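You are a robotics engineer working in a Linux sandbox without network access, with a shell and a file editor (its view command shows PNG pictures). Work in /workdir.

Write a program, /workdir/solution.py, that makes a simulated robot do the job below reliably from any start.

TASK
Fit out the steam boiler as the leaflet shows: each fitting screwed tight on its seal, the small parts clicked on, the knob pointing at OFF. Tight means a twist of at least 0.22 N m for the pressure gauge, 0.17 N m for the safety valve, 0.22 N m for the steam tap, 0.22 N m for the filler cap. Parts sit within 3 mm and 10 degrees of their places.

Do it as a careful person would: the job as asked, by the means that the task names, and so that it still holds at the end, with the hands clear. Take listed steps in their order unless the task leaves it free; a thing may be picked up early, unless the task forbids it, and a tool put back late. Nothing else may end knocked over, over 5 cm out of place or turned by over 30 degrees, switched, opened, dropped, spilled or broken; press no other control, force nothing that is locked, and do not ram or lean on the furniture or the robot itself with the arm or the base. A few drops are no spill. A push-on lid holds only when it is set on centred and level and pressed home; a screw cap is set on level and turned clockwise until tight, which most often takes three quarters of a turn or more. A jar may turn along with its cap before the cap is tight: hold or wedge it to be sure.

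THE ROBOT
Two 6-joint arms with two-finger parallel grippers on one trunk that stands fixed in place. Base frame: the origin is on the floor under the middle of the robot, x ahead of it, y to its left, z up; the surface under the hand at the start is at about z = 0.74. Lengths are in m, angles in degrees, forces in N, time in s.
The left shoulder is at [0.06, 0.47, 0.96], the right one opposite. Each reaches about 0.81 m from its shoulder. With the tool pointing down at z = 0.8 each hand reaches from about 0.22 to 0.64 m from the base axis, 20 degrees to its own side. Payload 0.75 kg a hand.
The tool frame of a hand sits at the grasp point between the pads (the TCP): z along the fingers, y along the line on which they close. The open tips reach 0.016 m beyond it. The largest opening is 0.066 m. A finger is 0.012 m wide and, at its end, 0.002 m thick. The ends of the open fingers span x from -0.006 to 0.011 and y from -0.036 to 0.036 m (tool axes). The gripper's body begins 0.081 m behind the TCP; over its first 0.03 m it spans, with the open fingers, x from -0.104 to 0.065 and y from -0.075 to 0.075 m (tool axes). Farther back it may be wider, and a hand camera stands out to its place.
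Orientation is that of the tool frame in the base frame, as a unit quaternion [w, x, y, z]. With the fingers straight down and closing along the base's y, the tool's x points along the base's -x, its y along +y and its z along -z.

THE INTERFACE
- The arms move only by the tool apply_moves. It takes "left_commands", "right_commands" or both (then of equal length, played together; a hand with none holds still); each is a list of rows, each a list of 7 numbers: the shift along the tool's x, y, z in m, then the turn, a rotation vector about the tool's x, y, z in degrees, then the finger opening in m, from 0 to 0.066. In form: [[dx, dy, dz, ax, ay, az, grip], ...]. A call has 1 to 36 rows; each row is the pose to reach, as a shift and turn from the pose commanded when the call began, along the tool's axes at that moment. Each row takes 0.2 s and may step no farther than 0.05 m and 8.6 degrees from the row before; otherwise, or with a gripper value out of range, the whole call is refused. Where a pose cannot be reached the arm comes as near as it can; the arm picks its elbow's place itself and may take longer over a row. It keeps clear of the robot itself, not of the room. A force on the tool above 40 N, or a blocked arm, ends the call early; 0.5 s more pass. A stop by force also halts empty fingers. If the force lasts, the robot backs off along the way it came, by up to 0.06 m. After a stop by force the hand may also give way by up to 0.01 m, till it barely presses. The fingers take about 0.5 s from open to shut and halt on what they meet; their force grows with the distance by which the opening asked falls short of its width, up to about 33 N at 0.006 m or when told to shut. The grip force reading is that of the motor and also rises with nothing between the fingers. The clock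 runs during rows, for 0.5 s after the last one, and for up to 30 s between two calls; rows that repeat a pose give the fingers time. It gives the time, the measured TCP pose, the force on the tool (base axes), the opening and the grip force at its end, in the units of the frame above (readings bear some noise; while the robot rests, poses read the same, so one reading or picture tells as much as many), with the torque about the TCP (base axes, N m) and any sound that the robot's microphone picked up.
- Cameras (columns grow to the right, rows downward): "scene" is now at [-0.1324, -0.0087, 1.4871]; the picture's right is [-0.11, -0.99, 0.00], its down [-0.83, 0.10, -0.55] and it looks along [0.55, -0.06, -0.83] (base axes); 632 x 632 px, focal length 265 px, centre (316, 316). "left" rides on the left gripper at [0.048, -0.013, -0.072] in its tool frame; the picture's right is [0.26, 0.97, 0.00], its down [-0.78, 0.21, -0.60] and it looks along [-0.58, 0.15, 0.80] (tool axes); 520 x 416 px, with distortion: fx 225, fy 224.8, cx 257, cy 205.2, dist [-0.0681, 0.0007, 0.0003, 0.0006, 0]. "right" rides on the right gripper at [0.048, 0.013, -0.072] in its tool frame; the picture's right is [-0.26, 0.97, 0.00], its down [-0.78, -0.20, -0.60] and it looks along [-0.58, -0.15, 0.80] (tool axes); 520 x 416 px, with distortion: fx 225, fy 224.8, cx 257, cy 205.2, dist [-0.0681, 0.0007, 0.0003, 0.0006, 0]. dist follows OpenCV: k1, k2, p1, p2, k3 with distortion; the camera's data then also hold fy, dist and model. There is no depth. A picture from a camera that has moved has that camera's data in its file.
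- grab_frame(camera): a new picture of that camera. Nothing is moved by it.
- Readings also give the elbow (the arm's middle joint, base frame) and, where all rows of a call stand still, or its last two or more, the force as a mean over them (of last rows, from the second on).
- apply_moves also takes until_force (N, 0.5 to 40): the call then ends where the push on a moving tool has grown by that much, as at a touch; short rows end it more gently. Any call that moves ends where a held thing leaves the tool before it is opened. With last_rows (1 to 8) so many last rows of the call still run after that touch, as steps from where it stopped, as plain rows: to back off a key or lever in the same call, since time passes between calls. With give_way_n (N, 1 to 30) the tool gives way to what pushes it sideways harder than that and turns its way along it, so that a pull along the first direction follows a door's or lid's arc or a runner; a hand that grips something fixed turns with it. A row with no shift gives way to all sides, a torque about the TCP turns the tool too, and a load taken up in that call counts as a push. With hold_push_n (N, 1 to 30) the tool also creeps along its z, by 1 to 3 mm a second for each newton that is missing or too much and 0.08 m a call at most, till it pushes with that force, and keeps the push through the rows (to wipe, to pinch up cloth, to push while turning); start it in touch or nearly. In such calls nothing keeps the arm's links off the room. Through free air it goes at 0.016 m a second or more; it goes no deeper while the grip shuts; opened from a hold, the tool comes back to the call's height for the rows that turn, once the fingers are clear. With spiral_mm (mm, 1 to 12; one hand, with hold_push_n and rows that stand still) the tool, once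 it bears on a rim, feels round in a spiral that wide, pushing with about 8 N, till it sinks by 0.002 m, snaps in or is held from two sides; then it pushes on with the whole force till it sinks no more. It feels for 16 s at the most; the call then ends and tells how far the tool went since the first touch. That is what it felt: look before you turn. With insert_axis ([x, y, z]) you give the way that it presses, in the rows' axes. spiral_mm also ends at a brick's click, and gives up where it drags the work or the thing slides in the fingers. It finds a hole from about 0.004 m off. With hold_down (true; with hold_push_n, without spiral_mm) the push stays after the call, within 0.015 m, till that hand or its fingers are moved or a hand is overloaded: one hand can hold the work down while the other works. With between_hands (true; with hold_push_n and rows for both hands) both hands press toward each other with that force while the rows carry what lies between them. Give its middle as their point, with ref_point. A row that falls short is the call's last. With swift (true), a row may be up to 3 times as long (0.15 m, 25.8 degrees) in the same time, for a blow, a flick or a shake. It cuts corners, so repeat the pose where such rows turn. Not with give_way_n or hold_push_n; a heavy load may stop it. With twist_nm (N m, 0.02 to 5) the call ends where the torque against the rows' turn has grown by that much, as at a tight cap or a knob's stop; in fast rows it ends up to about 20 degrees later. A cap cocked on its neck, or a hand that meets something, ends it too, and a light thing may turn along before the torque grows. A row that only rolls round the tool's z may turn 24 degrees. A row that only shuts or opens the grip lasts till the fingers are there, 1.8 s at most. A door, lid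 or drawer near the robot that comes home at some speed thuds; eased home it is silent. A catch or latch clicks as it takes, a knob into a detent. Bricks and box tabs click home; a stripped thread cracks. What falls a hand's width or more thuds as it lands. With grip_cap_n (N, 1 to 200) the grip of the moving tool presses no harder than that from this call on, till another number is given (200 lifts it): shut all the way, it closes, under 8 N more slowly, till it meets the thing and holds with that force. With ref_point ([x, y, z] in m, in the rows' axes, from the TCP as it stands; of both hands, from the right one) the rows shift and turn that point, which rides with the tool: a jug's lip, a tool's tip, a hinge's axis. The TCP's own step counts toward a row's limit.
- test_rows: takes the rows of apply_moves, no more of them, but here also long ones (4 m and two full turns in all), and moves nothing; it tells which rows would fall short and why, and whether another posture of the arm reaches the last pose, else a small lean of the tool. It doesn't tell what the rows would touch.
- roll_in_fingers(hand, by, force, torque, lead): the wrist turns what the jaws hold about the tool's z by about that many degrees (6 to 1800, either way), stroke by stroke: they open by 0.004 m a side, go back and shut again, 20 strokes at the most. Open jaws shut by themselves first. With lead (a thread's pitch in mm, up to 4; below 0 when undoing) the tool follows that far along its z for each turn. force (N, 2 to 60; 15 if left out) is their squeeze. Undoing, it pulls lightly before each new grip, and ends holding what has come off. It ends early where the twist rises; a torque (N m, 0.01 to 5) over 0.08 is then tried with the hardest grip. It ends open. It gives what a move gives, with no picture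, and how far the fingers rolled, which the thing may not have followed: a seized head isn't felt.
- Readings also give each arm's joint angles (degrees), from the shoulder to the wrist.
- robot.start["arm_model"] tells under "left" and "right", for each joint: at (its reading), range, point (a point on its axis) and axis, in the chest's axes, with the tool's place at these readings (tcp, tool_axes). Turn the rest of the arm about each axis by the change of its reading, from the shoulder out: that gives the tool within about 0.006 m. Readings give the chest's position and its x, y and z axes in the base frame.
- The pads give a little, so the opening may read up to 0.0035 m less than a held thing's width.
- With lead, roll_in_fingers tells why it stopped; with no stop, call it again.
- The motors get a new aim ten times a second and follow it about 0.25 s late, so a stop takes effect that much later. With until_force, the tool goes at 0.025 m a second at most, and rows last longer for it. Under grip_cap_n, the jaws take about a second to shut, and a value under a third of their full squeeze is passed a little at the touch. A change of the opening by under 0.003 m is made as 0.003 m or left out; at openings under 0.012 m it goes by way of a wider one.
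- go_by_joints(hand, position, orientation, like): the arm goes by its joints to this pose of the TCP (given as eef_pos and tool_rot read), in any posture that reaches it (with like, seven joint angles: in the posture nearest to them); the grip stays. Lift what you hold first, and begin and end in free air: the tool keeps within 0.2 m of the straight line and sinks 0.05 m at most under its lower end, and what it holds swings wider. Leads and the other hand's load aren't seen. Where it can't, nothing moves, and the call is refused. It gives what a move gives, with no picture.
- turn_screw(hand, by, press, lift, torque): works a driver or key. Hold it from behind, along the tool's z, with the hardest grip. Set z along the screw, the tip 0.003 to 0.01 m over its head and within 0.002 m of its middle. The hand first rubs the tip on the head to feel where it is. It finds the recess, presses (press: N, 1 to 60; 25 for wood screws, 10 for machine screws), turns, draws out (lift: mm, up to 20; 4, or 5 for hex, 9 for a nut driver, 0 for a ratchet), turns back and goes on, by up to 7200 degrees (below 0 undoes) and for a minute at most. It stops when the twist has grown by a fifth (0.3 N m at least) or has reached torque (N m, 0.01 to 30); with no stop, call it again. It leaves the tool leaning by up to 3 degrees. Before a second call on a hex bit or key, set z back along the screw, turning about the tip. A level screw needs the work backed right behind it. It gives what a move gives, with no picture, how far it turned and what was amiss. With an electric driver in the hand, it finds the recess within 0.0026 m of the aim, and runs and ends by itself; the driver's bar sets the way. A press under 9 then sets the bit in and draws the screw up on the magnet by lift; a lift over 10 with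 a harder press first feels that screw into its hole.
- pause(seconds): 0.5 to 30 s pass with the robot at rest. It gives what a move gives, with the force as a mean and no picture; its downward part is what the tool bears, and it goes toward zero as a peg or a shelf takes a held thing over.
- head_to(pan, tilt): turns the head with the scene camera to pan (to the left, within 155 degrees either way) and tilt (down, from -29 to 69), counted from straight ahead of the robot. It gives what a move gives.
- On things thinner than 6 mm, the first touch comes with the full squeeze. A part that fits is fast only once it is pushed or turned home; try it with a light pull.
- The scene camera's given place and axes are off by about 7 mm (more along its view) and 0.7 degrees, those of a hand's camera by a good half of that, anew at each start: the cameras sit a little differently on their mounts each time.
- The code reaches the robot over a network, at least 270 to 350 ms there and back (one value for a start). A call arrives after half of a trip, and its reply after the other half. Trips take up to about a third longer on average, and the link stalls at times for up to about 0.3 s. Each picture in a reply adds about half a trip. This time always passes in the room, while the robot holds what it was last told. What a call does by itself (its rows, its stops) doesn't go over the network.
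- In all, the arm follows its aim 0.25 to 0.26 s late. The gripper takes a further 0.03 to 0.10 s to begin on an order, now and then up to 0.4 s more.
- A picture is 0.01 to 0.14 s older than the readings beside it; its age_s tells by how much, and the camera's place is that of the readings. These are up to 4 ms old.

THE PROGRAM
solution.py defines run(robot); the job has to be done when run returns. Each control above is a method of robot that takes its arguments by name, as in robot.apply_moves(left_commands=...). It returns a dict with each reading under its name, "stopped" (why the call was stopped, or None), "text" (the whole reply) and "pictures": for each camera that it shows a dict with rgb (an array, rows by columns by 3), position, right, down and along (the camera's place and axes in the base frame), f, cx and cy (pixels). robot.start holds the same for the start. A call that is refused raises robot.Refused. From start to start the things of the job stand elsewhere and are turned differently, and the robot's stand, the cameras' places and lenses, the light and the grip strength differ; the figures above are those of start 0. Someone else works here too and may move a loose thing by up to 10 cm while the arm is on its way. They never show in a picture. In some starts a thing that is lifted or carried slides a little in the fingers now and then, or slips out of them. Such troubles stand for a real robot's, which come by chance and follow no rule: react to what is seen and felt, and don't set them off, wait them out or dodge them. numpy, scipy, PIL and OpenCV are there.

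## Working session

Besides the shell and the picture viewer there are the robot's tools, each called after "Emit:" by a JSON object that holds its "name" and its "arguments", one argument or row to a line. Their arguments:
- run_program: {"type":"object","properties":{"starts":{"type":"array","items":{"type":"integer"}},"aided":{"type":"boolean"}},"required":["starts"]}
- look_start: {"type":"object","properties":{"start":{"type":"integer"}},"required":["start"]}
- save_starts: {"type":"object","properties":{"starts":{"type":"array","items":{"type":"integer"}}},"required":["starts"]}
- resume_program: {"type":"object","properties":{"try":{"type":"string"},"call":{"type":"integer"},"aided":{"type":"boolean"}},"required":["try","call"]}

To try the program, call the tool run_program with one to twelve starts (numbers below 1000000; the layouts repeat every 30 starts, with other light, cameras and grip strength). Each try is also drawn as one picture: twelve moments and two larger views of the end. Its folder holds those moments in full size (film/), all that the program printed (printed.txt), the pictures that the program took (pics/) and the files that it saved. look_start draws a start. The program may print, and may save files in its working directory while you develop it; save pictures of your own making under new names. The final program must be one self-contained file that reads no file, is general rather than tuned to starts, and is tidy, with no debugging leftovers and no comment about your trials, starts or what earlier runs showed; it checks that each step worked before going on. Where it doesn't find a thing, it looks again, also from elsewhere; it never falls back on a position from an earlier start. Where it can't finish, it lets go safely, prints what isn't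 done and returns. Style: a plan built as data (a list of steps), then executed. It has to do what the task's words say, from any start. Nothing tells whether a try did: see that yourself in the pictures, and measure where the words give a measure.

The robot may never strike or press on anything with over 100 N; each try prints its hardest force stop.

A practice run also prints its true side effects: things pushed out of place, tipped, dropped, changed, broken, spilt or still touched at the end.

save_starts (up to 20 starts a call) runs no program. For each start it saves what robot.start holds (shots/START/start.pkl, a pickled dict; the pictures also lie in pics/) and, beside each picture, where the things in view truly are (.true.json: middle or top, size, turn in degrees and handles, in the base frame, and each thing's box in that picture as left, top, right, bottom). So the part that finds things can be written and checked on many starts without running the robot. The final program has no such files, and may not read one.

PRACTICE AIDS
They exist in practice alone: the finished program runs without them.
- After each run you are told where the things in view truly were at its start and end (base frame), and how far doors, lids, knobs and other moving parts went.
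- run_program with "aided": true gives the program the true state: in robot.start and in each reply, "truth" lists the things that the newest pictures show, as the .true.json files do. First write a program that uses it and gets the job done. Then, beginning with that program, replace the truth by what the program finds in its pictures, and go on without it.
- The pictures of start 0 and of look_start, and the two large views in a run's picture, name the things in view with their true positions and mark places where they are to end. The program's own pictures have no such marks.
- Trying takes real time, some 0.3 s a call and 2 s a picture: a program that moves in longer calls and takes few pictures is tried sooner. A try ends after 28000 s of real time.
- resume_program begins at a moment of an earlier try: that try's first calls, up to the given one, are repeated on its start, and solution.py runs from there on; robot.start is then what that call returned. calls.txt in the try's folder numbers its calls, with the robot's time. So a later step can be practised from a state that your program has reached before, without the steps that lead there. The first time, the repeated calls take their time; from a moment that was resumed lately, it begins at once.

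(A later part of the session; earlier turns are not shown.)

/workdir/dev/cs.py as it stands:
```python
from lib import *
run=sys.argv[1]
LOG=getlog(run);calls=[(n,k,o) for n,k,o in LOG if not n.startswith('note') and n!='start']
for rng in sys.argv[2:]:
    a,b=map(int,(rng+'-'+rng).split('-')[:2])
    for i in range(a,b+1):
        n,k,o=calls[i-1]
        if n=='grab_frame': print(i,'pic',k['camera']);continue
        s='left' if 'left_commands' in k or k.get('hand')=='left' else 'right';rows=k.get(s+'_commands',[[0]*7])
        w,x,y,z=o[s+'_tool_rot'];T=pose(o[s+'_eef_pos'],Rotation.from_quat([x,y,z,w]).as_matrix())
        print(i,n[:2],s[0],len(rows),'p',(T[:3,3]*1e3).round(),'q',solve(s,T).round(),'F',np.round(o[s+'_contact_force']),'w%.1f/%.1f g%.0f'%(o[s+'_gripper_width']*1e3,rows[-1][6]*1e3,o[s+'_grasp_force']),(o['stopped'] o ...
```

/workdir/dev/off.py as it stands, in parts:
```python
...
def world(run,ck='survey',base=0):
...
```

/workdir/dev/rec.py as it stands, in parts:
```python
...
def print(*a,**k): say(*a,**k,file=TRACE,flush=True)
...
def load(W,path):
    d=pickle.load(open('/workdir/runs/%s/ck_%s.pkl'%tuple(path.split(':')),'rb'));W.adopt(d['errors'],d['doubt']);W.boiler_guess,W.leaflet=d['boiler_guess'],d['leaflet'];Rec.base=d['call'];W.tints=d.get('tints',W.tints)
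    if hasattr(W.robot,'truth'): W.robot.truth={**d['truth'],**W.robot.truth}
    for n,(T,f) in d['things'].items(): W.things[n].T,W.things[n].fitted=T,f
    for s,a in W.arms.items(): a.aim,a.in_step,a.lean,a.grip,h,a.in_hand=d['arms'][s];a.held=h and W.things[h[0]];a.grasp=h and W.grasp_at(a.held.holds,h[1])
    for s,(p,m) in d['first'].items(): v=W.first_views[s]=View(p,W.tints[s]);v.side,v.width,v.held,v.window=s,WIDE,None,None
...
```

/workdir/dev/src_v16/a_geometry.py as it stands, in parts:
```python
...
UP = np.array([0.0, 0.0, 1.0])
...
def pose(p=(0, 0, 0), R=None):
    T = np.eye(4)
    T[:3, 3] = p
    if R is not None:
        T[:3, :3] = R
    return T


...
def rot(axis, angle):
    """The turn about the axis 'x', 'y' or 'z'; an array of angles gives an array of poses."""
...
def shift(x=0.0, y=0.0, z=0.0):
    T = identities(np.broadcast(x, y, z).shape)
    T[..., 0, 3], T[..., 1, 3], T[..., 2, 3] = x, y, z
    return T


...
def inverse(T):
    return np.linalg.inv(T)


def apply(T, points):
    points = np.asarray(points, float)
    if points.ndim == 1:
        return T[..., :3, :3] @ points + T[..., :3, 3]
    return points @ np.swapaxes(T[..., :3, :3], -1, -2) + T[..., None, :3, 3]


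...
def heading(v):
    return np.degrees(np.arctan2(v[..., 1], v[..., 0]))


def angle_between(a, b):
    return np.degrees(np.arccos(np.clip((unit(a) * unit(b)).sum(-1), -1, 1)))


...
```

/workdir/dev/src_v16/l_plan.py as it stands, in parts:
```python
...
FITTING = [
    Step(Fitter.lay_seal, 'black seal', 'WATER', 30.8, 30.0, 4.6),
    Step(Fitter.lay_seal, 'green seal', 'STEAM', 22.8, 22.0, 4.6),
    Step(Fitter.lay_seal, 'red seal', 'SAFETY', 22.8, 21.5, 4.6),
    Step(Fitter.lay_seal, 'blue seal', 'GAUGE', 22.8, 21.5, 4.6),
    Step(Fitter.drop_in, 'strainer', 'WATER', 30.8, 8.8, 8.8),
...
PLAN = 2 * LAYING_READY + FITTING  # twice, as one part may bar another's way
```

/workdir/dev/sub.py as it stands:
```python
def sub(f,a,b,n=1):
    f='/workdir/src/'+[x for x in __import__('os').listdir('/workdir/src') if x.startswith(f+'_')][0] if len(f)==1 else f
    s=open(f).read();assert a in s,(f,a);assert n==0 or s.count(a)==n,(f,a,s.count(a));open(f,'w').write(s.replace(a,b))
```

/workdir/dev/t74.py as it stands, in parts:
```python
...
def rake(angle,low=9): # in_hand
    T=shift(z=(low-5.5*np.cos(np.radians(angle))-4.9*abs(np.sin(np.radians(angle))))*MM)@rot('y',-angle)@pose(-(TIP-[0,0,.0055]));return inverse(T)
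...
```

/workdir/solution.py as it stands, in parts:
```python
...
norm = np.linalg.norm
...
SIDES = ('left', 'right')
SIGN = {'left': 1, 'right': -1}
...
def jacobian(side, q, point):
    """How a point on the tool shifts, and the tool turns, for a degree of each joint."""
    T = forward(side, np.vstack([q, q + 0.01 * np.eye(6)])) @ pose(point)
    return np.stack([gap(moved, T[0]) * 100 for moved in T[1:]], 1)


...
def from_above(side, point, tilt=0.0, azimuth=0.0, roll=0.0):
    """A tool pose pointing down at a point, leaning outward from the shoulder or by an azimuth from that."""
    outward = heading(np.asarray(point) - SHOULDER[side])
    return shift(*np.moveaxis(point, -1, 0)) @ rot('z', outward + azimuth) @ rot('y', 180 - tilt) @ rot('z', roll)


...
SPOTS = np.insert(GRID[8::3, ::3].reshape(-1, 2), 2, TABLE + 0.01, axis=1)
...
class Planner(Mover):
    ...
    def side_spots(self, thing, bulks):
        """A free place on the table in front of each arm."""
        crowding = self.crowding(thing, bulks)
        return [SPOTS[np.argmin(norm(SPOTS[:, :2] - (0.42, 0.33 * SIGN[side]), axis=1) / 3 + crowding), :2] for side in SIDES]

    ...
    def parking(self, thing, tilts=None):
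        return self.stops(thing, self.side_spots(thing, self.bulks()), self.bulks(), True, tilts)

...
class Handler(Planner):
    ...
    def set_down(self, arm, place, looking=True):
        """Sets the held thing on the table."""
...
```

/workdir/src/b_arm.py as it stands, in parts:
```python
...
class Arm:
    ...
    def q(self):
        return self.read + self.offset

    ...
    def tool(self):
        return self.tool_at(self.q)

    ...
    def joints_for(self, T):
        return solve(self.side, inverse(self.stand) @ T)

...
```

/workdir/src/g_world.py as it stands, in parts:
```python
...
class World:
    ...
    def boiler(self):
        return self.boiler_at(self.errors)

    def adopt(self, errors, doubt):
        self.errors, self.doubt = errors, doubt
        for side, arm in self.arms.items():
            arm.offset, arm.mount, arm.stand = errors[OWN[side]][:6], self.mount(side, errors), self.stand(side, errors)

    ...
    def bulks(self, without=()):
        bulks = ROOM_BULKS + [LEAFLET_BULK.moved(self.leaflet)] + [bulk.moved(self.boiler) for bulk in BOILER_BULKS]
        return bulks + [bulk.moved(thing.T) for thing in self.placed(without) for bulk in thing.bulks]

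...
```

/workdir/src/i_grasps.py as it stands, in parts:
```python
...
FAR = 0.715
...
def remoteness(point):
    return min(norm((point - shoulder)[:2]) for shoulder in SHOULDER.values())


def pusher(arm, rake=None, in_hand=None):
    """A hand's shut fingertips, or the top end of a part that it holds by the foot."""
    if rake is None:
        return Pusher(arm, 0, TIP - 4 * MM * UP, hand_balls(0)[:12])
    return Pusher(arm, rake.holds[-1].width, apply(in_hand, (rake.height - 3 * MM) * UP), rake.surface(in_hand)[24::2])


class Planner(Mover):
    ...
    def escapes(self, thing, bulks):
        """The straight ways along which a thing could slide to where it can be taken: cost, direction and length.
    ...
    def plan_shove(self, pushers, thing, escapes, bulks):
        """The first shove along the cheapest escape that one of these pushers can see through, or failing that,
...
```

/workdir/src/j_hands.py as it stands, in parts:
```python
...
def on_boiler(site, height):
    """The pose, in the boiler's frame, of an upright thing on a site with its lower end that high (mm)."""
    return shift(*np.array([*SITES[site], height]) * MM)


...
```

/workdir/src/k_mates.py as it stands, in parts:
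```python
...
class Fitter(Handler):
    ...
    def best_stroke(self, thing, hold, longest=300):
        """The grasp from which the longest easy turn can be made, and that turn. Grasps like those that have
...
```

```bash
cd /workdir; grep -v '^   creep' runs/101_start53/trace.txt | cut -c1-160 | sed -n '/ready red lens/,$p' | head -70
```

```text
== ready red lens t261 c119
  shove red lens c119 t261 [669. 141. 748.] tilt 0 [0.674, 0.14, 0.748] y9.0 t0 5.3 left tips way 30 h14
!! 133 stopped in row 2 (left hand): the force on the tool passed its limit at 40 N (the readings
red lens, try 1: the left arm was stopped: stopped in row 2 (left hand): the force on the tool passed its limit at 40 N (the readings are from after the stop); 
 take safety valve c158 right hold 0 lean 23 [0.445, -0.355, 0.753] y-78.0 t89
   aim lost c158 travel [-0.   0.5  1.7 -0.2 -1.1  0.2]
  held c176 w23.8 g33 [0.91, 0.88] [ 0.9  0.  -2.   4.4  0.8  2.1] [0.441, -0.356, 0.792] y-22.0 t90
  set c188 [388.  76. 752.] t89 [0.386, 0.075, 0.752] y-94.0 t90
 take safety valve c188 left hold 0 lean 8 [0.386, 0.075, 0.752] y-94.0 t90
  held c200 w23.7 g33 [0.69, 0.67] [-0.2 -0.  -1.   1.7  0.1 -0.3] [0.383, 0.076, 0.789] y-87.0 t90
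red lens, try 2: the left arm was stopped: stopped in row 28 (left hand): the held thing left the tool; the commanded pose is now the measured one
   aim lost c251 travel [ 0.2 -2.   1.8 -0.1 -0.4 -0.5]
   aim lost c273 travel [-0.2 -1.7  1.9  0.5 -0.9 -1.3]
 take steam tap c295 right hold 1 lean 43 [0.443, -0.473, 0.756] y89.0 t94
  held c311 w30.6 g33 [0.54, 0.54] [-0.4 -0.1 -0.4 -0.7 -0.2  1.2] [0.445, -0.475, 0.796] y89.0 t93
  set c323 [387.  73. 754.] t94 [0.396, 0.077, 0.756] y88.0 t94
 take steam tap c323 left hold 1 lean 49 [0.396, 0.077, 0.756] y88.0 t94
  held c338 w31.4 g33 [0.65, 0.54] [ 0.5  0.1  1.2 -2.4  2.2 -0.9] [0.396, 0.081, 0.792] y90.0 t94
  shove red lens c338 t824 [670. 140. 749.] tilt 0 [0.674, 0.14, 0.748] y9.0 t0 2.4 left rake way 90 h13
  sink c353 n8 [ 0.8 -0.6  0.4 -1.  -0.9] w31.4 F29 [0.674, 0.14, 0.748] y9.0 t0 
   aim lost c375 travel [-0.2  3.9 -1.3  1.1 -0.   0. ]
  set c390 [412. 275. 754.] t95 [0.42, 0.28, 0.756] y112.0 t94
 take red lens c392 left hold 0 lean 45 [0.664, 0.161, 0.748] y13.0 t0
  held c409 w16.0 g33 [0.93, 0.91] [-0.5 -0.2 -0.8 -1.6  0.3  1.6] [0.659, 0.158, 0.781] y12.0 t1
red lens, try 3: no free way for the left arm
  set c418 [400. 359. 748.] t0 [0.405, 0.358, 0.748] y126.0 t0
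ck ready_red_lens 425
== ready blue stopper t987 c425
 take steam tap c428 left hold 1 lean 40 [0.42, 0.28, 0.756] y112.0 t94
  held c438 w31.4 g33 [0.69, 0.5] [ 0.5  0.1  1.5 -2.3  9.6 -1.8] [0.418, 0.28, 0.792] y112.0 t96
  set c449 [387.  70. 753.] t94 [0.397, 0.073, 0.756] y83.0 t94
 take steam tap c449 right hold 1 lean 50 [0.397, 0.073, 0.756] y83.0 t94
  held c461 w30.2 g33 [0.49, 0.44] [ 0.3 -0.2  0.2  0.6  3.   0. ] [0.396, 0.073, 0.791] y86.0 t92
  shove blue stopper c461 t1059 [ 664. -111.  751.] tilt 93 [0.668, -0.114, 0.75] y-18.0 t91 5.3 right rake way -105 h17
  sink c473 n6 [ 0.6 -1.8  0.5  0.9  0.2] w27.4 F26 [0.668, -0.114, 0.75] y-18.0 t91 
  shove blue stopper c499 t1127 [ 653. -133.  751.] tilt 92 [0.655, -0.141, 0.75] y-13.0 t91 4.2 right rake way -105 h17
  sink c520 n13 [1.  0.2 6.4 2.4 3.8] w27.4 F16 [0.655, -0.141, 0.75] y-13.0 t91 
  set c558 [ 423. -432.  754.] t95 [0.423, -0.427, 0.756] y179.0 t94
 take blue stopper c559 right hold 0 lean 38 [0.648, -0.165, 0.75] y-11.0 t91
!! 565 stopped in row 2 (right hand): the force on the tool passed its limit at 40 N (the reading
blue stopper, try 1: the right arm was stopped: stopped in row 2 (right hand): the force on the tool passed its limit at 40 N (the readings are from after the s
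   aim lost c569 travel [-0.   0.2 -3.5 -0.7  1.5  1.3]
ck ready_blue_stopper 576
== ready heat knob t1274 c576
== ready strainer t1274 c576
== ready filler cap t1274 c576
END t1289 cpu 192 c582 ready steam tap +0; ready red lens +3; ready blue stopper +1
```

```bash
cd /workdir/dev; python cs.py 101_start53 199-204 | cut -c1-190; cat > /tmp/t.py <<'E'
from off import *
W,V=world('101_start53');print(W.boiler[:3,3])
calls=[(n,k,o) for n,k,o in W.L if not n.startswith('note') and n!='start']
for i in range(198,206):
    n,k,o=calls[i-1]
    if o.get('stopped'):
        p=[c for c in calls[:i-1] if 'left_eef_pos' in c[2]][-1][2];w,x,y,z=p['left_tool_rot'];T=pose(p['left_eef_pos'],Rotation.from_quat([x,y,z,w]).as_matrix())
        print(i,(apply(T,np.array(k['left_commands'])[::3,:3])*1e3).round().tolist());print(o['text'][-300:])
E
python - < /tmp/t.py; cd ..; grep -l 'left the tool' runs/09*/trace.txt runs/10*/trace.txt | wc -l; ls -d runs/09* runs/10* | wc -l; grep -h 'try.*left the tool' runs/09[4-9]*/trace.txt runs/10*/trace.txt | cut -c1-90
```

```text
199 ap l 13 p [370.  75. 798.] q [-55.  41.  79.   8.  60. -62.] F [  0.   2. -10.] w23.7/0.0 g33 
200 pic left
201 ap l 28 p [432. 269. 811.] q [-24.  28. 102. -11.  52. 130.] F [-2.  1. -0.] w0.0/0.0 g25 in row 28 (left hand): the held thing left the tool; the comma
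202 ap l 1 p [432. 269. 811.] q [-24.  28. 102. -11.  52. 130.] F [-4. -0. -1.] w0.0/0.0 g26 
203 ap l 2 p [432. 269. 811.] q [-24.  28. 102. -11.  52. 130.] F [-2.  1.  0.] w39.0/39.0 g0 
204 ap l 10 p [430. 269. 848.] q [-24.  24. 100. -11.  58. 129.] F [-3.  1. -9.] w39.0/39.0 g0 
[0.53 0.01 0.84]
201 [[372.0, 71.0, 836.0], [371.0, 80.0, 924.0], [386.0, 106.0, 915.0], [398.0, 132.0, 908.0], [408.0, 159.0, 902.0], [416.0, 187.0, 896.0], [421.0, 214.0, 891.0], [425.0, 241.0, 885.0], [426.0, 269.0, 880.0], [422.0, 280.0, 786.0]]
0]
chest position: [-0.0, -0.0001, 0.9599]
chest axes: [[1.0, 0.0, 0.0], [0.0, 1.0, 0.0], [0.0, 0.0, 1.0]]
head pan, tilt: [-4.0, 50.3]
heard: thud, thud, thud
stops so far: 1, the hardest at 40 N
stopped in row 28 (left hand): the held thing left the tool; the commanded pose is now the measured one
25
72
steam tap, try 1: the right arm was stopped: stopped in row 8 (right hand): the held thing
safety valve, try 1: the right arm was stopped: stopped in row 3 (right hand): the held th
steam tap, try 1: the right arm was stopped: stopped in row 10 (right hand): the held thin
pressure gauge, try 1: the right arm was stopped: stopped in row 13 (right hand): the held
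green seal, try 1: the right arm was stopped: stopped in row 5 (right hand): the held thin
steam tap, try 1: the right arm was stopped: stopped in row 9 (right hand): the held thing
steam tap, try 2: the right arm was stopped: stopped in row 4 (right hand): the held thing
safety valve, try 1: the right arm was stopped: stopped in row 6 (right hand): the held th
green seal, try 1: the left arm was stopped: stopped in row 2 (left hand): the held thing 
green seal, try 1: the left arm was stopped: stopped in row 2 (left hand): the held thing 
green seal, try 2: the left arm was stopped: stopped in row 9 (left hand): the held thing 
safety valve, try 3: the right arm was stopped: stopped in row 3 (right hand): the held th
safety valve, try 4: the right arm was stopped: stopped in row 5 (right hand): the held th
steam tap, try 3: the right arm was stopped: stopped in row 14 (right hand): the held thin
steam tap, try 1: the right arm was stopped: stopped in row 9 (right hand): the held thing
red lens, try 2: the left arm was stopped: stopped in row 28 (left hand): the held thing l
```

```bash
cd /workdir/dev; cat > /tmp/ed.py <<'E'
from sub import sub
sub('i','''if length < 0.03 and room > 0.02 and max(FAR, far + 0.008) < remoteness(thing.centre):''','''if length < 0.03 and way[0] < -0.2 and room > 0.02 and max(FAR, far + 0.008) < remoteness(thing.centre):''')
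sub('i','''a short way that just brings it nearer counts too''','''a short pull that just brings it nearer counts too''')
sub('i','''        for (i, arm), (lean, next_lean) in product(enumerate(self.arms.values()), ((0, 1), (-1, -2))):
            cost = self.plan_shove([pusher(arm, rake, inverse(hold.tools[lean, 0]))], thing, escapes, bulks).cost
            costs[i, -1, lean], costs[i, -1, next_lean] = cost, cost + 0.4
''','''        for (i, arm), (lean, less_straight) in product(enumerate(self.arms.values()), ((0, 0), (1, 1), (-2, 1), (-1, 0))):
            shove = self.plan_shove([pusher(arm, rake, inverse(hold.tools[lean, 0]))], thing, escapes, bulks)
            costs[i, -1, lean] = shove.cost + 0.4 * less_straight
''')
E
python - < /tmp/ed.py; cat > /tmp/t.py <<'E'
from off import *
W,V=world('101_start56')
th=W.things['steam tap'];rake=W.things['safety valve'];bulks=W.bulks([th,rake]);T0=th.T;c0=th.centre
for (x,y,turn) in [(c0[0],c0[1],0),(.638,-.013,0),(.640,-.013,-21),(.64,-.03,10),(.661,-.051,33),(.646,.035,-10)]:
    th.T=shift(x,y)@rot('z',turn)@shift(-c0[0],-c0[1])@T0;t=time.time()
    es=W.escapes(th,bulks);print((x,y,turn),[(round(float(e[0]),1),round(heading(e[1])),round(float(e[2]),2)) for e in es],'%.0fs'%(time.time()-t))
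    for arm in W.arms.values():
        for lean in (0,1,-2,-1):
            s=W.plan_shove([pusher(arm,rake,inverse(rake.holds[-1].tools[lean,0]))],th,es,bulks)
            print('  ',arm.side[0],lean,'%.1f'%s.cost,s.pusher and round(heading(s.way)),end='')
    print(' %.0fs'%(time.time()-t))
E
python - < /tmp/t.py; sed -n 1,30p ../src/a_geometry.py
```

```text
(np.float64(0.6327664818203373), np.float64(0.006086152406071063), 0) [(5.3, -90, 0.14), (5.8, 90, 0.16), (9.0, -75, 0.12)] 1s
   l 0 20.6 -75   l 1 20.9 -75   l -2 inf None   l -1 20.7 -75   r 0 inf None   r 1 inf None   r -2 inf None   r -1 inf None 12s
(0.638, -0.013, 0) [(4.2, -90, 0.12), (6.4, 90, 0.18), (7.8, -75, 0.12), (9.8, -105, 0.02), (10.2, 105, 0.02)] 1s
   l 0 11.8 -105   l 1 inf None   l -2 inf None   l -1 inf None   r 0 12.2 105   r 1 12.8 105   r -2 13.0 105   r -1 11.6 105 13s
(0.64, -0.013, -21) [(6.3, 90, 0.18), (7.2, -75, 0.12), (9.7, 105, 0.02), (9.9, -105, 0.02), (13.9, -60, 0.16)] 1s
   l 0 19.2 -75   l 1 inf None   l -2 inf None   l -1 inf None   r 0 inf None   r 1 inf None   r -2 inf None   r -1 inf None 12s
(0.64, -0.03, 10) [(3.8, -90, 0.1), (4.5, -105, 0.12), (5.4, -75, 0.1), (6.6, 90, 0.16), (9.1, -120, 0.02), (9.6, -105, 0.02)] 1s
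   l 0 15.2 -90   l 1 16.8 -75   l -2 inf None   l -1 16.3 -75   r 0 8.5 -75   r 1 inf None   r -2 inf None   r -1 inf None 9s
(0.661, -0.051, 33) [(3.7, -105, 0.08), (8.0, -150, 0.02), (8.0, -165, 0.02), (8.1, -135, 0.02), (8.3, 180, 0.02), (8.5, -120, 0.02), (8.7, 165, 0.02), (9.0, -105, 0.02), (9.3, 150, 0.02), (10.0, 135, 0.02), (12.5, 90, 0.18)] 1s
   l 0 inf None   l 1 inf None   l -2 inf None   l -1 inf None   r 0 11.2 165   r 1 10.9 150   r -2 10.6 150   r -1 10.6 150 8s
(0.646, 0.035, -10) [(5.0, 90, 0.14), (5.7, 105, 0.14), (8.2, 120, 0.02), (8.7, 105, 0.02), (10.5, -90, 0.16), (14.7, -75, 0.18)] 1s
   l 0 inf None   l 1 inf None   l -2 inf None   l -1 inf None   r 0 inf None   r 1 inf None   r -2 inf None   r -1 inf None 12s
import re
from collections import namedtuple
from contextlib import suppress
from functools import cached_property
from itertools import product

import cv2
import numpy as np
from scipy.spatial import ConvexHull
from scipy.spatial.transform import Rotation

# ---------------------------------------------------------------------------- rigid geometry
# Poses are 4x4 matrices, lengths are in metres and angles in degrees.

MM = 0.001
UP = np.array([0.0, 0.0, 1.0])
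norm = np.linalg.norm


def unit(v):
    return np.asarray(v, float) / np.maximum(norm(v, axis=-1, keepdims=True), 1e-12)


def ramp(value, low, high):
    return np.clip((value - low) / (high - low), 0, 1)


def turn(vector):
    return Rotation.from_rotvec(np.radians(vector)).as_matrix()
```

```bash
cd /workdir/dev; cat > /tmp/ed.py <<'E'
from sub import sub
sub('i','''                if length < 0.03 and way[0] < -0.2 and room > 0.02 and max(FAR, far + 0.008) < remoteness(thing.centre):
                    found.append((11 - 80 * (remoteness(thing.centre) - far), way, length))
''','''                gain = remoteness(thing.centre) - remoteness(thing.centre + way * length)
                if remoteness(thing.centre) > FAR and length < 0.03 and way[0] < -0.2 and room > 0.02 and gain > 0.008:
                    found.append((11 - 80 * gain, way, length))
''')
sub('a','import re\n','''"""Fits out the steam boiler as its leaflet shows.

The hand cameras first calibrate both arms on the boiler and find the parts. The steps of PLAN, at the end of this
file, are then carried out in turn; each is checked by sight, touch or sound, and tried again where it went wrong.
"""
import re
''')
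E
python - < /tmp/ed.py; cat > /tmp/t.py <<'E'
from off import *
W,V=world('100_start205','filler_cap')
P=pickle.load(open('/tmp/boilers.pkl','rb'))
def row():
    out=[]
    for st in FITTING[5:9]:
        t=W.things[st.part];t.T=W.boiler@on_boiler(st.site,st.rest)@rot('z',SP)
        g,s=W.best_stroke(t,t.holds[0]);q=g.arm.joints_for(t.T@rot('z',-np.linspace(0,s,s))@g.tool)
        g2,s2=W.best_stroke(t,t.spanner or t.holds[0],45);q2=g2.arm.joints_for(t.T@rot('z',-np.linspace(0,s2,s2))@g2.tool)
        out.append('%s%d L%d e%d-%d j%.0f / %s%d e%d'%(g.arm.side[0],s,angle_between(g.tool[:3,2],-UP),q[:,2].min(),q[:,2].max(),np.abs(np.diff(q,axis=0)).max(),g2.arm.side[0],s2,q2[:,2].min()))
    return ' | '.join(out)
for SP in (-178,10,25,40): 
    for st in FITTING[6:9]: W.things[st.part].T=None
    print(row())
W.adopt(0*W.errors,W.doubt)
for k in (23,18,26):
    W.boiler_guess,W.leaflet=P[k]
    for t in W.things.values(): t.T=None
    print(k,row())
W,V=world('101_start56');th=W.things['steam tap'];th.T=shift(.02,-.03)@th.T;print(len(W.escapes(th,W.bulks([th]))))
E
python - < /tmp/t.py; cd ..; cat src/[a-y]_*.py > /tmp/final.py; awk 'length>125' /tmp/final.py | wc -l; awk '{if(length>m)m=length}END{print m}' /tmp/final.py; python - <<'E'
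import re,ast,collections,builtins
s=open('/tmp/final.py').read();t=ast.parse(s)
w=collections.Counter(re.findall(r'[A-Za-z_]\w*',s))
D=set()
for n in ast.walk(t):
    if isinstance(n,(ast.FunctionDef,ast.ClassDef)): D.add(n.name)
    if isinstance(n,ast.Name) and isinstance(n.ctx,ast.Store): D.add(n.id)
    if isinstance(n,ast.Attribute) and isinstance(n.ctx,ast.Store): D.add(n.attr)
    if isinstance(n,ast.arg): D.add(n.arg)
    if isinstance(n,ast.alias): D.add(n.asname or n.name)
    if isinstance(n,ast.ExceptHandler) and n.name: D.add(n.name)
print('once:',[d for d in D if w[d]==1])
print('undefined:',{n.id for n in ast.walk(t) if isinstance(n,ast.Name) and n.id not in D and not hasattr(builtins,n.id)})
E
grep -n -i -E 'truth|open\(|pickle|debug|trial|start [0-9]' /tmp/final.py
```

```text
l90 L29 e56-70 j2 / l45 e64 | r45 L45 e55-62 j3 / r45 e57 | r90 L37 e57-75 j2 / r45 e48 | l45 L45 e55-63 j3 / l45 e55
l105 L37 e57-80 j2 / l45 e67 | r60 L45 e49-62 j3 / r45 e54 | r105 L37 e49-75 j2 / r45 e55 | l60 L45 e49-63 j3 / l45 e53
l105 L37 e57-80 j2 / l45 e67 | r60 L45 e49-62 j3 / r45 e54 | r105 L37 e49-75 j2 / r45 e58 | l60 L45 e49-63 j3 / l45 e53
l105 L37 e57-80 j2 / l45 e67 | r60 L45 e49-62 j3 / r45 e54 | r105 L37 e49-75 j2 / r45 e64 | l60 L45 e49-63 j3 / l45 e53
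23 l135 L22 e55-77 j1 / l45 e64 | l60 L52 e42-63 j4 / r45 e47 | r75 L37 e49-65 j2 / r45 e62 | l90 L37 e50-70 j2 / l45 e62
18 l120 L37 e54-82 j2 / l45 e67 | r90 L37 e59-78 j2 / r45 e66 | r135 L22 e56-78 j1 / r45 e69 | l75 L45 e51-69 j3 / l45 e53
26 l300 L0 e57-61 j1 / l45 e68 | l75 L45 e49-68 j3 / r45 e49 | r90 L37 e62-80 j2 / r45 e68 | l90 L29 e59-73 j2 / l45 e68
11
3
127
once: ['run']
undefined: set()
```

```bash
cd /workdir; awk 'length>124 {print FILENAME": "$0}' src/*.py
```

```text
src/b_arm.py:         moves = (np.linalg.pinv(weights[:, None] * jacobian(self.side, self.q, point) * [1, 0, 1, 1, 1, 1]) * weights)[:, :3]
src/i_grasps.py:         return [SPOTS[np.argmin(norm(SPOTS[:, :2] - (0.42, 0.33 * SIGN[side]), axis=1) / 3 + crowding), :2] for side in SIDES]
src/i_grasps.py:             tools = from_above(arm.side, foot - np.outer(flank + gap_, way) + np.outer(rise, UP), *x.T[:3]) @ pose(-pusher.end)
src/j_hands.py:                 cost, place = min(((costs[arm.grasp.index], T) for T, costs in self.parking(thing)), key=lambda stop: stop[0])
```

```bash
cd /workdir/dev; cat > /tmp/ed.py <<'E'
from sub import sub
sub('b','''        moves = (np.linalg.pinv(weights[:, None] * jacobian(self.side, self.q, point) * [1, 0, 1, 1, 1, 1]) * weights)[:, :3]
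''','''        rates = weights[:, None] * jacobian(self.side, self.q, point) * [1, 0, 1, 1, 1, 1]
        moves = (np.linalg.pinv(rates) * weights)[:, :3]
''')
sub('i','''        return [SPOTS[np.argmin(norm(SPOTS[:, :2] - (0.42, 0.33 * SIGN[side]), axis=1) / 3 + crowding), :2] for side in SIDES]
''','''        return [SPOTS[np.argmin(norm(SPOTS[:, :2] - (0.42, y), axis=1) / 3 + crowding), :2] for y in (0.33, -0.33)]
''')
sub('i','''            tools = from_above(arm.side, foot - np.outer(flank + gap_, way) + np.outer(rise, UP), *x.T[:3]) @ pose(-pusher.end)
''','''            starts = foot - np.outer(flank + gap_, way) + np.outer(rise, UP)
            tools = from_above(arm.side, starts, *x.T[:3]) @ pose(-pusher.end)
''')
sub('j','''                cost, place = min(((costs[arm.grasp.index], T) for T, costs in self.parking(thing)), key=lambda stop: stop[0])
                self.set_down(arm, place if np.isfinite(cost) else thing.T, looking=False)
''','''                place, costs = min(self.parking(thing), key=lambda stop: stop[1][arm.grasp.index])
                self.set_down(arm, place if np.isfinite(costs[arm.grasp.index]) else thing.T, looking=False)
''')
E
python - < /tmp/ed.py; cat > /tmp/t.py <<'E'
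from off import *
W,V=world('101_start53');th=W.things['red lens'];b=W.bulks([th]);print(W.side_spots(th,b),W.plan_shove([pusher(a) for a in W.arms.values()],th,W.escapes(th,b),b).cost)
E
python - < /tmp/t.py; cd ..; cat src/[a-y]_*.py > solution.py; python -c "import solution"; cp -r src dev/src_v17; rm -rf __pycache__; df -h /workdir | tail -1
```

```text
[array([0.4 , 0.34]), array([ 0.45, -0.26])] 5.319756135399715
/dev/vda        252G   11G   72G  13% /
```

Emit:
{"name": "run_program", "arguments": {
  "starts": [234,235,236,237,238,239]
}}

```text
start 234: the program ran to its end; ended at 3889 s after 2072 calls; force stops 20, the hardest at 40 N; side effects: none; picture: runs/102_start234/film.png
truly, at the start (base frame, m): red seal middle [0.492, 0.362, 0.764], turned -93.0 degrees; green seal middle [0.571, 0.427, 0.764], turned -93.0 degrees; black seal middle [0.567, 0.357, 0.764], turned -93.0 degrees; strainer middle [0.353, 0.262, 0.759], turned -157.0 degrees; pressure gauge middle [0.607, -0.066, 0.762], turned 93.0 degrees; safety valve middle [0.436, -0.13, 0.761], turned 93.0 degrees; steam tap middle [0.609, 0.08, 0.751], turned 142.0 degrees; filler cap middle [0.587, -0.277, 0.763], turned -72.0 degrees; red handwheel middle [0.273, 0.012, 0.748], turned 14.0 degrees; red lamp lens middle [0.283, 0.333, 0.748], turned 48.0 degrees; green lamp lens middle [0.361, 0.314, 0.748], turned 51.0 degrees; heat knob middle [0.517, -0.372, 0.75], turned -112.0 degrees; blue outlet stopper middle [0.286, -0.293, 0.75], turned 72.0 degrees; stopper stand middle [0.305, -0.155, 0.75], turned -90.0 degrees; seal board middle [0.534, 0.394, 0.754], turned -93.0 degrees; fitting board middle [0.452, -0.23, 0.75], turned -87.0 degrees
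truly, at the end (base frame, m): blue seal middle [0.494, 0.156, 0.847], turned 16.0 degrees; red seal middle [0.496, 0.055, 0.847], turned 99.0 degrees; green seal middle [0.495, -0.044, 0.847], turned 143.0 degrees; black seal middle [0.404, 0.154, 0.847], turned 58.0 degrees; pressure gauge middle [0.495, 0.155, 0.871], turned -97.0 degrees; safety valve middle [0.495, 0.055, 0.882], turned 98.0 degrees; steam tap middle [0.5, -0.042, 0.877], turned 31.0 degrees; filler cap middle [0.403, 0.155, 0.872], turned -58.0 degrees; red handwheel middle [0.495, -0.045, 0.904], turned -45.0 degrees; red lamp lens middle [0.429, 0.085, 0.849], turned 167.0 degrees; green lamp lens middle [0.383, 0.085, 0.849], turned 51.0 degrees; heat knob middle [0.4, 0.02, 0.85], turned -90.0 degrees; blue outlet stopper middle [0.403, -0.05, 0.862], turned 159.0 degrees; seal board middle [0.536, 0.401, 0.754], turned -92.0 degrees; fitting board middle [0.452, -0.23, 0.75], turned -87.0 degrees; stopper stand middle [0.305, -0.155, 0.75], turned -90.0 degrees
pressure gauge, try 1: the pressure gauge is not where it was
black seal, try 1: the black seal is not on its stud
green seal, try 1: the left arm was stopped: stopped in row 2 (left hand): the held thing left the tool; the commanded pose is now the measured one
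The boiler is fitted out.

start 235: the program ran to its end; ended at 4016 s after 2123 calls; force stops 1, the hardest at 65 N; side effects: none; picture: runs/102_start235/film.png
truly, at the start (base frame, m): blue seal middle [0.541, 0.286, 0.764], turned -77.0 degrees; red seal middle [0.557, 0.218, 0.764], turned -77.0 degrees; green seal middle [0.614, 0.303, 0.764], turned -77.0 degrees; black seal middle [0.63, 0.235, 0.764], turned -77.0 degrees; strainer middle [0.38, 0.329, 0.759], turned -54.0 degrees; pressure gauge middle [0.477, -0.297, 0.762], turned 134.0 degrees; safety valve middle [0.387, -0.165, 0.753], turned 113.0 degrees; steam tap middle [0.725, -0.405, 0.751], turned 148.0 degrees; filler cap middle [0.43, -0.472, 0.763], turned 177.0 degrees; red handwheel middle [0.383, -0.08, 0.748], turned -36.0 degrees; red lamp lens middle [0.601, 0.135, 0.748], turned 92.0 degrees; green lamp lens middle [0.41, 0.005, 0.748], turned 69.0 degrees; heat knob middle [0.387, -0.347, 0.75], turned 129.0 degrees; stopper stand middle [0.405, -0.255, 0.75], turned -90.0 degrees; seal board middle [0.588, 0.261, 0.754], turned -77.0 degrees
truly, at the end (base frame, m): pressure gauge middle [0.595, 0.055, 0.871], turned 8.0 degrees; safety valve middle [0.595, -0.045, 0.882], turned 140.0 degrees; steam tap middle [0.598, -0.139, 0.877], turned 61.0 degrees; filler cap middle [0.503, 0.055, 0.872], turned -101.0 degrees; red handwheel middle [0.595, -0.145, 0.904], turned 30.0 degrees; red lamp lens middle [0.529, -0.015, 0.849], turned 166.0 degrees; green lamp lens middle [0.483, -0.015, 0.849], turned 95.0 degrees; heat knob middle [0.5, -0.08, 0.85], turned -90.0 degrees; blue outlet stopper middle [0.503, -0.15, 0.862], turned -13.0 degrees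; stopper stand middle [0.405, -0.255, 0.75], turned -90.0 degrees; fitting board middle [0.6, -0.355, 0.75], turned -90.0 degrees
blue stopper, try 1: the right arm was stopped: stopped in row 18 (right hand): the force on the tool passed its limit at 65 N (the readings are from after the stop); the commanded pose is now the measured one
red seal, try 1: the red seal has stayed where it was
strainer, try 1: the strainer does not stand on its site
The boiler is fitted out.

start 236: the program ran to its end; ended at 4436 s after 2412 calls; force stops 55, the hardest at 53 N; side effects: none; picture: runs/102_start236/film.png
truly, at the start (base frame, m): red seal middle [0.516, 0.319, 0.764], turned -92.0 degrees; green seal middle [0.593, 0.387, 0.764], turned -92.0 degrees; black seal middle [0.591, 0.317, 0.764], turned -92.0 degrees; strainer middle [0.32, 0.124, 0.759], turned 115.0 degrees; pressure gauge middle [0.561, -0.451, 0.762], turned 22.0 degrees; safety valve middle [0.328, -0.324, 0.753], turned 61.0 degrees; filler cap middle [0.55, -0.234, 0.773], turned -114.0 degrees; red handwheel middle [0.35, -0.123, 0.748], turned -180.0 degrees; red lamp lens middle [0.376, 0.164, 0.748], turned 53.0 degrees; green lamp lens middle [0.398, 0.215, 0.748], turned -141.0 degrees; heat knob middle [0.397, -0.319, 0.75], turned -113.0 degrees; blue outlet stopper middle [0.345, -0.258, 0.75], turned -93.0 degrees; stopper stand middle [0.355, -0.205, 0.75], turned -90.0 degrees; fitting board middle [0.595, -0.269, 0.75], turned -74.0 degrees
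truly, at the end (base frame, m): blue seal middle [0.544, 0.105, 0.847], turned 91.0 degrees; green seal middle [0.545, -0.095, 0.847], turned 38.0 degrees; pressure gauge middle [0.545, 0.105, 0.871], turned -148.0 degrees; safety valve middle [0.545, 0.005, 0.882], turned -57.0 degrees; steam tap middle [0.548, -0.09, 0.877], turned 63.0 degrees; filler cap middle [0.453, 0.105, 0.872], turned -137.0 degrees; red handwheel middle [0.545, -0.095, 0.904], turned -90.0 degrees; red lamp lens middle [0.479, 0.035, 0.849], turned -32.0 degrees; green lamp lens middle [0.433, 0.035, 0.849], turned -23.0 degrees; heat knob middle [0.45, -0.03, 0.85], turned -90.0 degrees; blue outlet stopper middle [0.453, -0.1, 0.862], turned 157.0 degrees; stopper stand middle [0.355, -0.205, 0.75], turned -90.0 degrees; seal board middle [0.558, 0.358, 0.754], turned -91.0 degrees
steam tap, try 1: the left arm was stopped: stopped in row 4 (left hand): the force on the tool passed its limit at 40 N (the readings are from after the stop); the commanded pose is now the measured one
steam tap, try 2: the right arm was stopped: stopped in row 3 (right hand): the force on the tool passed its limit at 40 N (the readings are from after the stop); the commanded pose is now the measured one
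steam tap, try 3: something is in the way of the right hand
black seal, try 1: the black seal is not on its stud
The boiler is fitted out.

start 237: the program ran to its end; ended at 2941 s after 1656 calls; force stops 0; side effects: none; picture: runs/102_start237/film.png
truly, at the start (base frame, m): blue seal middle [0.54, 0.333, 0.764], turned -111.0 degrees; red seal middle [0.515, 0.267, 0.764], turned -111.0 degrees; green seal middle [0.61, 0.306, 0.764], turned -111.0 degrees; black seal middle [0.585, 0.24, 0.764], turned -111.0 degrees; strainer middle [0.442, 0.144, 0.759], turned -9.0 degrees; pressure gauge middle [0.754, -0.36, 0.762], turned 151.0 degrees; safety valve middle [0.362, -0.476, 0.753], turned -131.0 degrees; steam tap middle [0.52, -0.229, 0.751], turned 125.0 degrees; filler cap middle [0.657, -0.204, 0.763], turned 80.0 degrees; red handwheel middle [0.348, -0.188, 0.748], turned 130.0 degrees; red lamp lens middle [0.316, 0.132, 0.748], turned 142.0 degrees; green lamp lens middle [0.358, 0.224, 0.748], turned 171.0 degrees; heat knob middle [0.35, -0.4, 0.75], turned -60.0 degrees; blue outlet stopper middle [0.324, -0.333, 0.75], turned -71.0 degrees; stopper stand middle [0.355, -0.255, 0.75], turned -90.0 degrees; fitting board middle [0.55, -0.355, 0.75], turned -90.0 degrees
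truly, at the end (base frame, m): red seal middle [0.545, -0.045, 0.847], turned -105.0 degrees; green seal middle [0.545, -0.145, 0.847], turned 136.0 degrees; black seal middle [0.454, 0.054, 0.847], turned 152.0 degrees; pressure gauge middle [0.545, 0.055, 0.871], turned -140.0 degrees; safety valve middle [0.545, -0.045, 0.882], turned -99.0 degrees; steam tap middle [0.547, -0.139, 0.877], turned 66.0 degrees; filler cap middle [0.453, 0.055, 0.872], turned 91.0 degrees; red handwheel middle [0.545, -0.145, 0.904], turned -135.0 degrees; red lamp lens middle [0.479, -0.015, 0.849], turned 100.0 degrees; green lamp lens middle [0.433, -0.015, 0.849], turned 134.0 degrees; heat knob middle [0.45, -0.08, 0.85], turned -89.0 degrees; blue outlet stopper middle [0.453, -0.15, 0.862], turned 113.0 degrees; stopper stand middle [0.355, -0.255, 0.75], turned -90.0 degrees; fitting board middle [0.55, -0.355, 0.75], turned -90.0 degrees; seal board middle [0.562, 0.282, 0.754], turned -111.0 degrees
green seal, try 1: the left arm was stopped: stopped in row 13 (left hand): the held thing left the tool; the commanded pose is now the measured one
green seal, try 2: the green seal lies otherwise than it seemed
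The boiler is fitted out.

start 238: the program ran to its end; ended at 2529 s after 1251 calls; force stops 0; side effects: boiler gauge on the floor; picture: runs/102_start238/film.png
truly, at the start (base frame, m): red seal middle [0.513, 0.253, 0.764], turned -82.0 degrees; black seal middle [0.587, 0.263, 0.764], turned -82.0 degrees; strainer middle [0.36, 0.225, 0.759], turned 65.0 degrees; safety valve middle [0.558, -0.308, 0.763], turned -74.0 degrees; steam tap middle [0.573, -0.203, 0.751], turned 112.0 degrees; filler cap middle [0.492, -0.235, 0.768], turned 66.0 degrees; red handwheel middle [0.336, 0.032, 0.748], turned -63.0 degrees; red lamp lens middle [0.346, 0.445, 0.748], turned 145.0 degrees; green lamp lens middle [0.418, 0.285, 0.748], turned 163.0 degrees; heat knob middle [0.428, -0.371, 0.75], turned 26.0 degrees; blue outlet stopper middle [0.443, -0.445, 0.75], turned -85.0 degrees; stopper stand middle [0.355, -0.205, 0.75], turned -90.0 degrees; seal board middle [0.547, 0.293, 0.754], turned -82.0 degrees
truly, at the end (base frame, m): black seal middle [0.453, 0.104, 0.847], turned -52.0 degrees; pressure gauge middle [0.338, -1.063, 0.02], turned -115.0 degrees; safety valve middle [0.545, 0.005, 0.882], turned -107.0 degrees; steam tap middle [0.54, -0.098, 0.877], turned -147.0 degrees; filler cap middle [0.453, 0.105, 0.872], turned -8.0 degrees; red handwheel middle [0.336, 0.032, 0.748], turned -63.0 degrees; red lamp lens middle [0.346, 0.445, 0.748], turned 145.0 degrees; green lamp lens middle [0.418, 0.285, 0.748], turned 163.0 degrees; heat knob middle [0.428, -0.371, 0.75], turned 26.0 degrees; blue outlet stopper middle [0.443, -0.445, 0.75], turned -85.0 degrees; stopper stand middle [0.355, -0.205, 0.75], turned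 -90.0 degrees; seal board middle [0.551, 0.294, 0.754], turned -80.0 degrees; fitting board middle [0.582, -0.322, 0.75], turned -91.0 degrees
pressure gauge, try 1: something is in the way of the right hand
steam tap, try 1: the right arm was stopped: stopped in row 13 (right hand): the held thing left the tool; the commanded pose is now the measured one
pressure gauge, try 1: the right arm was stopped: stopped in row 19 (right hand): the held thing left the tool; the commanded pose is now the measured one
pressure gauge, try 2: the pressure gauge is nowhere to be seen
Not fitted: pressure gauge, red handwheel, green lens, red lens, blue stopper, heat knob

start 239: the program ran to its end; ended at 3211 s after 1751 calls; force stops 0; side effects: none; picture: runs/102_start239/film.png
truly, at the start (base frame, m): red seal middle [0.534, 0.309, 0.764], turned -78.0 degrees; green seal middle [0.593, 0.393, 0.764], turned -78.0 degrees; black seal middle [0.607, 0.324, 0.764], turned -78.0 degrees; strainer middle [0.426, 0.458, 0.759], turned -107.0 degrees; pressure gauge middle [0.452, -0.127, 0.762], turned -54.0 degrees; safety valve middle [0.68, -0.34, 0.753], turned 10.0 degrees; steam tap middle [0.616, -0.124, 0.751], turned -90.0 degrees; filler cap middle [0.615, -0.19, 0.773], turned -166.0 degrees; red handwheel middle [0.352, 0.023, 0.748], turned 86.0 degrees; red lamp lens middle [0.353, 0.305, 0.748], turned -167.0 degrees; green lamp lens middle [0.604, 0.498, 0.748], turned -105.0 degrees; heat knob middle [0.487, -0.395, 0.75], turned 130.0 degrees; blue outlet stopper middle [0.331, -0.086, 0.75], turned 165.0 degrees; stopper stand middle [0.355, -0.155, 0.75], turned -90.0 degrees; fitting board middle [0.55, -0.255, 0.75], turned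 -90.0 degrees; seal board middle [0.566, 0.351, 0.754], turned -78.0 degrees
truly, at the end (base frame, m): blue seal middle [0.544, 0.155, 0.847], turned 50.0 degrees; red seal middle [0.544, 0.055, 0.847], turned -76.0 degrees; green seal middle [0.546, -0.045, 0.847], turned 37.0 degrees; black seal middle [0.454, 0.155, 0.847], turned -166.0 degrees; pressure gauge middle [0.545, 0.155, 0.871], turned 139.0 degrees; safety valve middle [0.545, 0.055, 0.882], turned -144.0 degrees; steam tap middle [0.547, -0.039, 0.877], turned 66.0 degrees; filler cap middle [0.453, 0.155, 0.872], turned -175.0 degrees; red handwheel middle [0.545, -0.045, 0.904], turned 121.0 degrees; red lamp lens middle [0.479, 0.085, 0.849], turned -90.0 degrees; green lamp lens middle [0.433, 0.085, 0.849], turned 116.0 degrees; heat knob middle [0.45, 0.02, 0.85], turned -90.0 degrees; blue outlet stopper middle [0.453, -0.05, 0.862], turned 173.0 degrees; stopper stand middle [0.355, -0.155, 0.75], turned -90.0 degrees; seal board middle [0.566, 0.345, 0.754], turned -79.0 degrees; fitting board middle [0.547, -0.258, 0.75], turned -90.0 degrees
black seal, try 1: the green lens is not where it was
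black seal, try 2: the fingers missed the black seal
The boiler is fitted out.
```

```bash
cd /workdir; ls runs/102_start238 runs/102_start238/film; grep -n -i 'stop' runs/102_start238/calls.txt | cut -c1-250; sed -n 1,3p runs/102_start238/calls.txt | cut -c1-250; grep -n -i 'stop' runs/102_start235/calls.txt | cut -c1-250; ls runs/102_start238/pics | tail -5
```

```text
runs/102_start238:
calls.txt
film
film.png
pics
printed.txt
solution.py

runs/102_start238/film:
00_0s.png
01_51s.png
02_110s.png
03_244s.png
04_387s.png
05_592s.png
06_859s.png
07_1061s.png
08_1312s.png
09_1700s.png
10_2094s.png
11_2529s.png
1 0.7 s grab_frame
2 1.3 s grab_frame
3 4.1 s go_by_joints
912_right.png
915_left.json
915_left.png
922_left.json
922_left.png
```

```bash
cd /workdir; cat runs/102_start238/pics/922_left.json | head -c 700; echo; cat > dev/cams.py <<'E'
import sys,glob,json,os,numpy as np
run,a,b=sys.argv[1],int(sys.argv[2]),int(sys.argv[3])
for f in sorted(glob.glob(f'/workdir/runs/{run}/pics/*.json'),key=lambda f:int(os.path.basename(f).split('_')[0])):
    n=os.path.basename(f)[:-5];c=int(n.split('_')[0])
    if a<=c<=b and 'scene' not in n and 'true' not in n:
        d=json.load(open(f));s=1 if 'left' in n else -1
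        R=np.array([d['right'],d['down'],d['along']]).T
        A=np.array([[0.2572*s,0.9663,0],[-0.7755,0.2064*s,-0.5966],[-0.5765,0.1534*s,0.8026]]).T
        Rt=R@A.T;p=np.array(d['position'])-Rt@[0.048,-0.013*s,-0.072]
        print(n,(p*1e3).round(),'z',Rt[:,2].round(2))
E
python dev/cams.py 102_start238 1040 1130
```

```text
{"position": [0.4528, 0.0088, 0.9524], "right": [0.0248, 0.9778, -0.2081], "down": [0.2772, 0.1932, 0.9412], "along": [0.9605, -0.081, -0.2663], "f": 225.0, "cx": 257.0, "cy": 205.2, "fy": 224.8, "dist": [-0.0681, 0.0007, 0.0003, 0.0006, 0], "model": "radial", "age_s": 0.036}
1042_right [ 590. -206.  796.] z [ 0.11  0.12 -0.99]
1044_right [ 394. -269.  800.] z [-0.26 -0.15 -0.95]
1054_right [ 392. -270.  798.] z [-0.27 -0.16 -0.95]
1056_right [ 384. -262.  798.] z [ 0.65 -0.22 -0.72]
1058_right [ 383. -268.  770.] z [ 0.65 -0.25 -0.71]
1065_right [ 383. -263.  794.] z [ 0.67 -0.25 -0.7 ]
1074_right [ 459. -253.  873.] z [-0.01  0.05 -1.  ]
1076_right [ 428. -271.  855.] z [ 0.01 -0.05 -1.  ]
1078_right [ 502. -229.  876.] z [-0.15  0.17 -0.97]
1080_right [ 559. -203.  800.] z [-0.01  0.14 -0.99]
1082_right [ 556. -205.  775.] z [-0.01  0.13 -0.99]
1091_right [ 556. -203.  794.] z [ 0.    0.11 -0.99]
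1094_right [ 389. -270.  798.] z [ 0.14  0.02 -0.99]
1105_right [ 386. -269.  796.] z [ 0.13  0.02 -0.99]
1107_right [ 391. -265.  804.] z [ 0.73 -0.26 -0.63]
1109_right [ 391. -267.  777.] z [ 0.72 -0.25 -0.65]
1115_right [ 393. -268.  802.] z [ 0.71 -0.26 -0.65]
1117_right [ 543. -106.  936.] z [ 0.03  0.66 -0.75]
1121_right [ 541. -105.  921.] z [ 0.04  0.66 -0.75]
1125_right [ 541. -104.  913.] z [ 0.04  0.66 -0.75]
```

```bash
cd /workdir; python dev/cams.py 102_start238 1130 1215 | tail -22; echo;  python dev/cams.py 102_start238 50 200 | head -40
```

```text
1136_right [ 544. -105.  936.] z [ 0.03  0.65 -0.76]
1138_right [544. -97. 950.] z [ 0.01  0.59 -0.81]
1145_right [544. -98. 918.] z [ 0.02  0.59 -0.81]
1197_right [544. -94. 942.] z [ 0.37  0.33 -0.87]
1206_right [544. -94. 914.] z [ 0.34  0.37 -0.87]
1215_right [545. -95. 884.] z [ 0.33  0.37 -0.87]

050_right [ 486. -427.  931.] z [-0.22  0.25 -0.94]
053_right [ 451. -513.  944.] z [ 0.21  0.42 -0.88]
057_right [ 557. -491.  926.] z [ 0.43 -0.22 -0.88]
060_right [ 228. -609.  952.] z [ 0.02  0.08 -1.  ]
062_right [ 530. -217.  946.] z [ 0.52 -0.34 -0.78]
065_right [ 673. -508. 1004.] z [ 0.47 -0.07 -0.88]
069_right [ 566. -341.  810.] z [-0.2   0.66 -0.72]
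071_right [ 563. -337.  785.] z [-0.2   0.67 -0.71]
084_right [ 561. -339.  799.] z [-0.21  0.68 -0.71]
088_right [618. -72. 872.] z [ 0.47  0.3  -0.83]
127_right [ 606. -227.  890.] z [ 0.11  0.48 -0.87]
129_right [ 609. -237.  865.] z [ 0.33  0.68 -0.65]
132_right [ 608. -190.  881.] z [ 0.27  0.46 -0.85]
149_right [ 641. -144.  816.] z [ 0.32  0.58 -0.75]
151_right [ 643. -139.  790.] z [ 0.37  0.59 -0.72]
163_right [ 610. -186.  879.] z [ 0.29  0.49 -0.82]
165_right [ 603. -185.  868.] z [ 0.35  0.36 -0.87]
169_right [ 592. -183.  859.] z [ 0.07  0.28 -0.96]
173_right [ 649. -129.  819.] z [ 0.27  0.69 -0.67]
175_right [ 647. -131.  788.] z [ 0.29  0.68 -0.67]
190_right [ 639. -127.  802.] z [ 0.31  0.63 -0.71]
192_right [ 531. -471.  829.] z [ 0.19 -0.64 -0.75]
```

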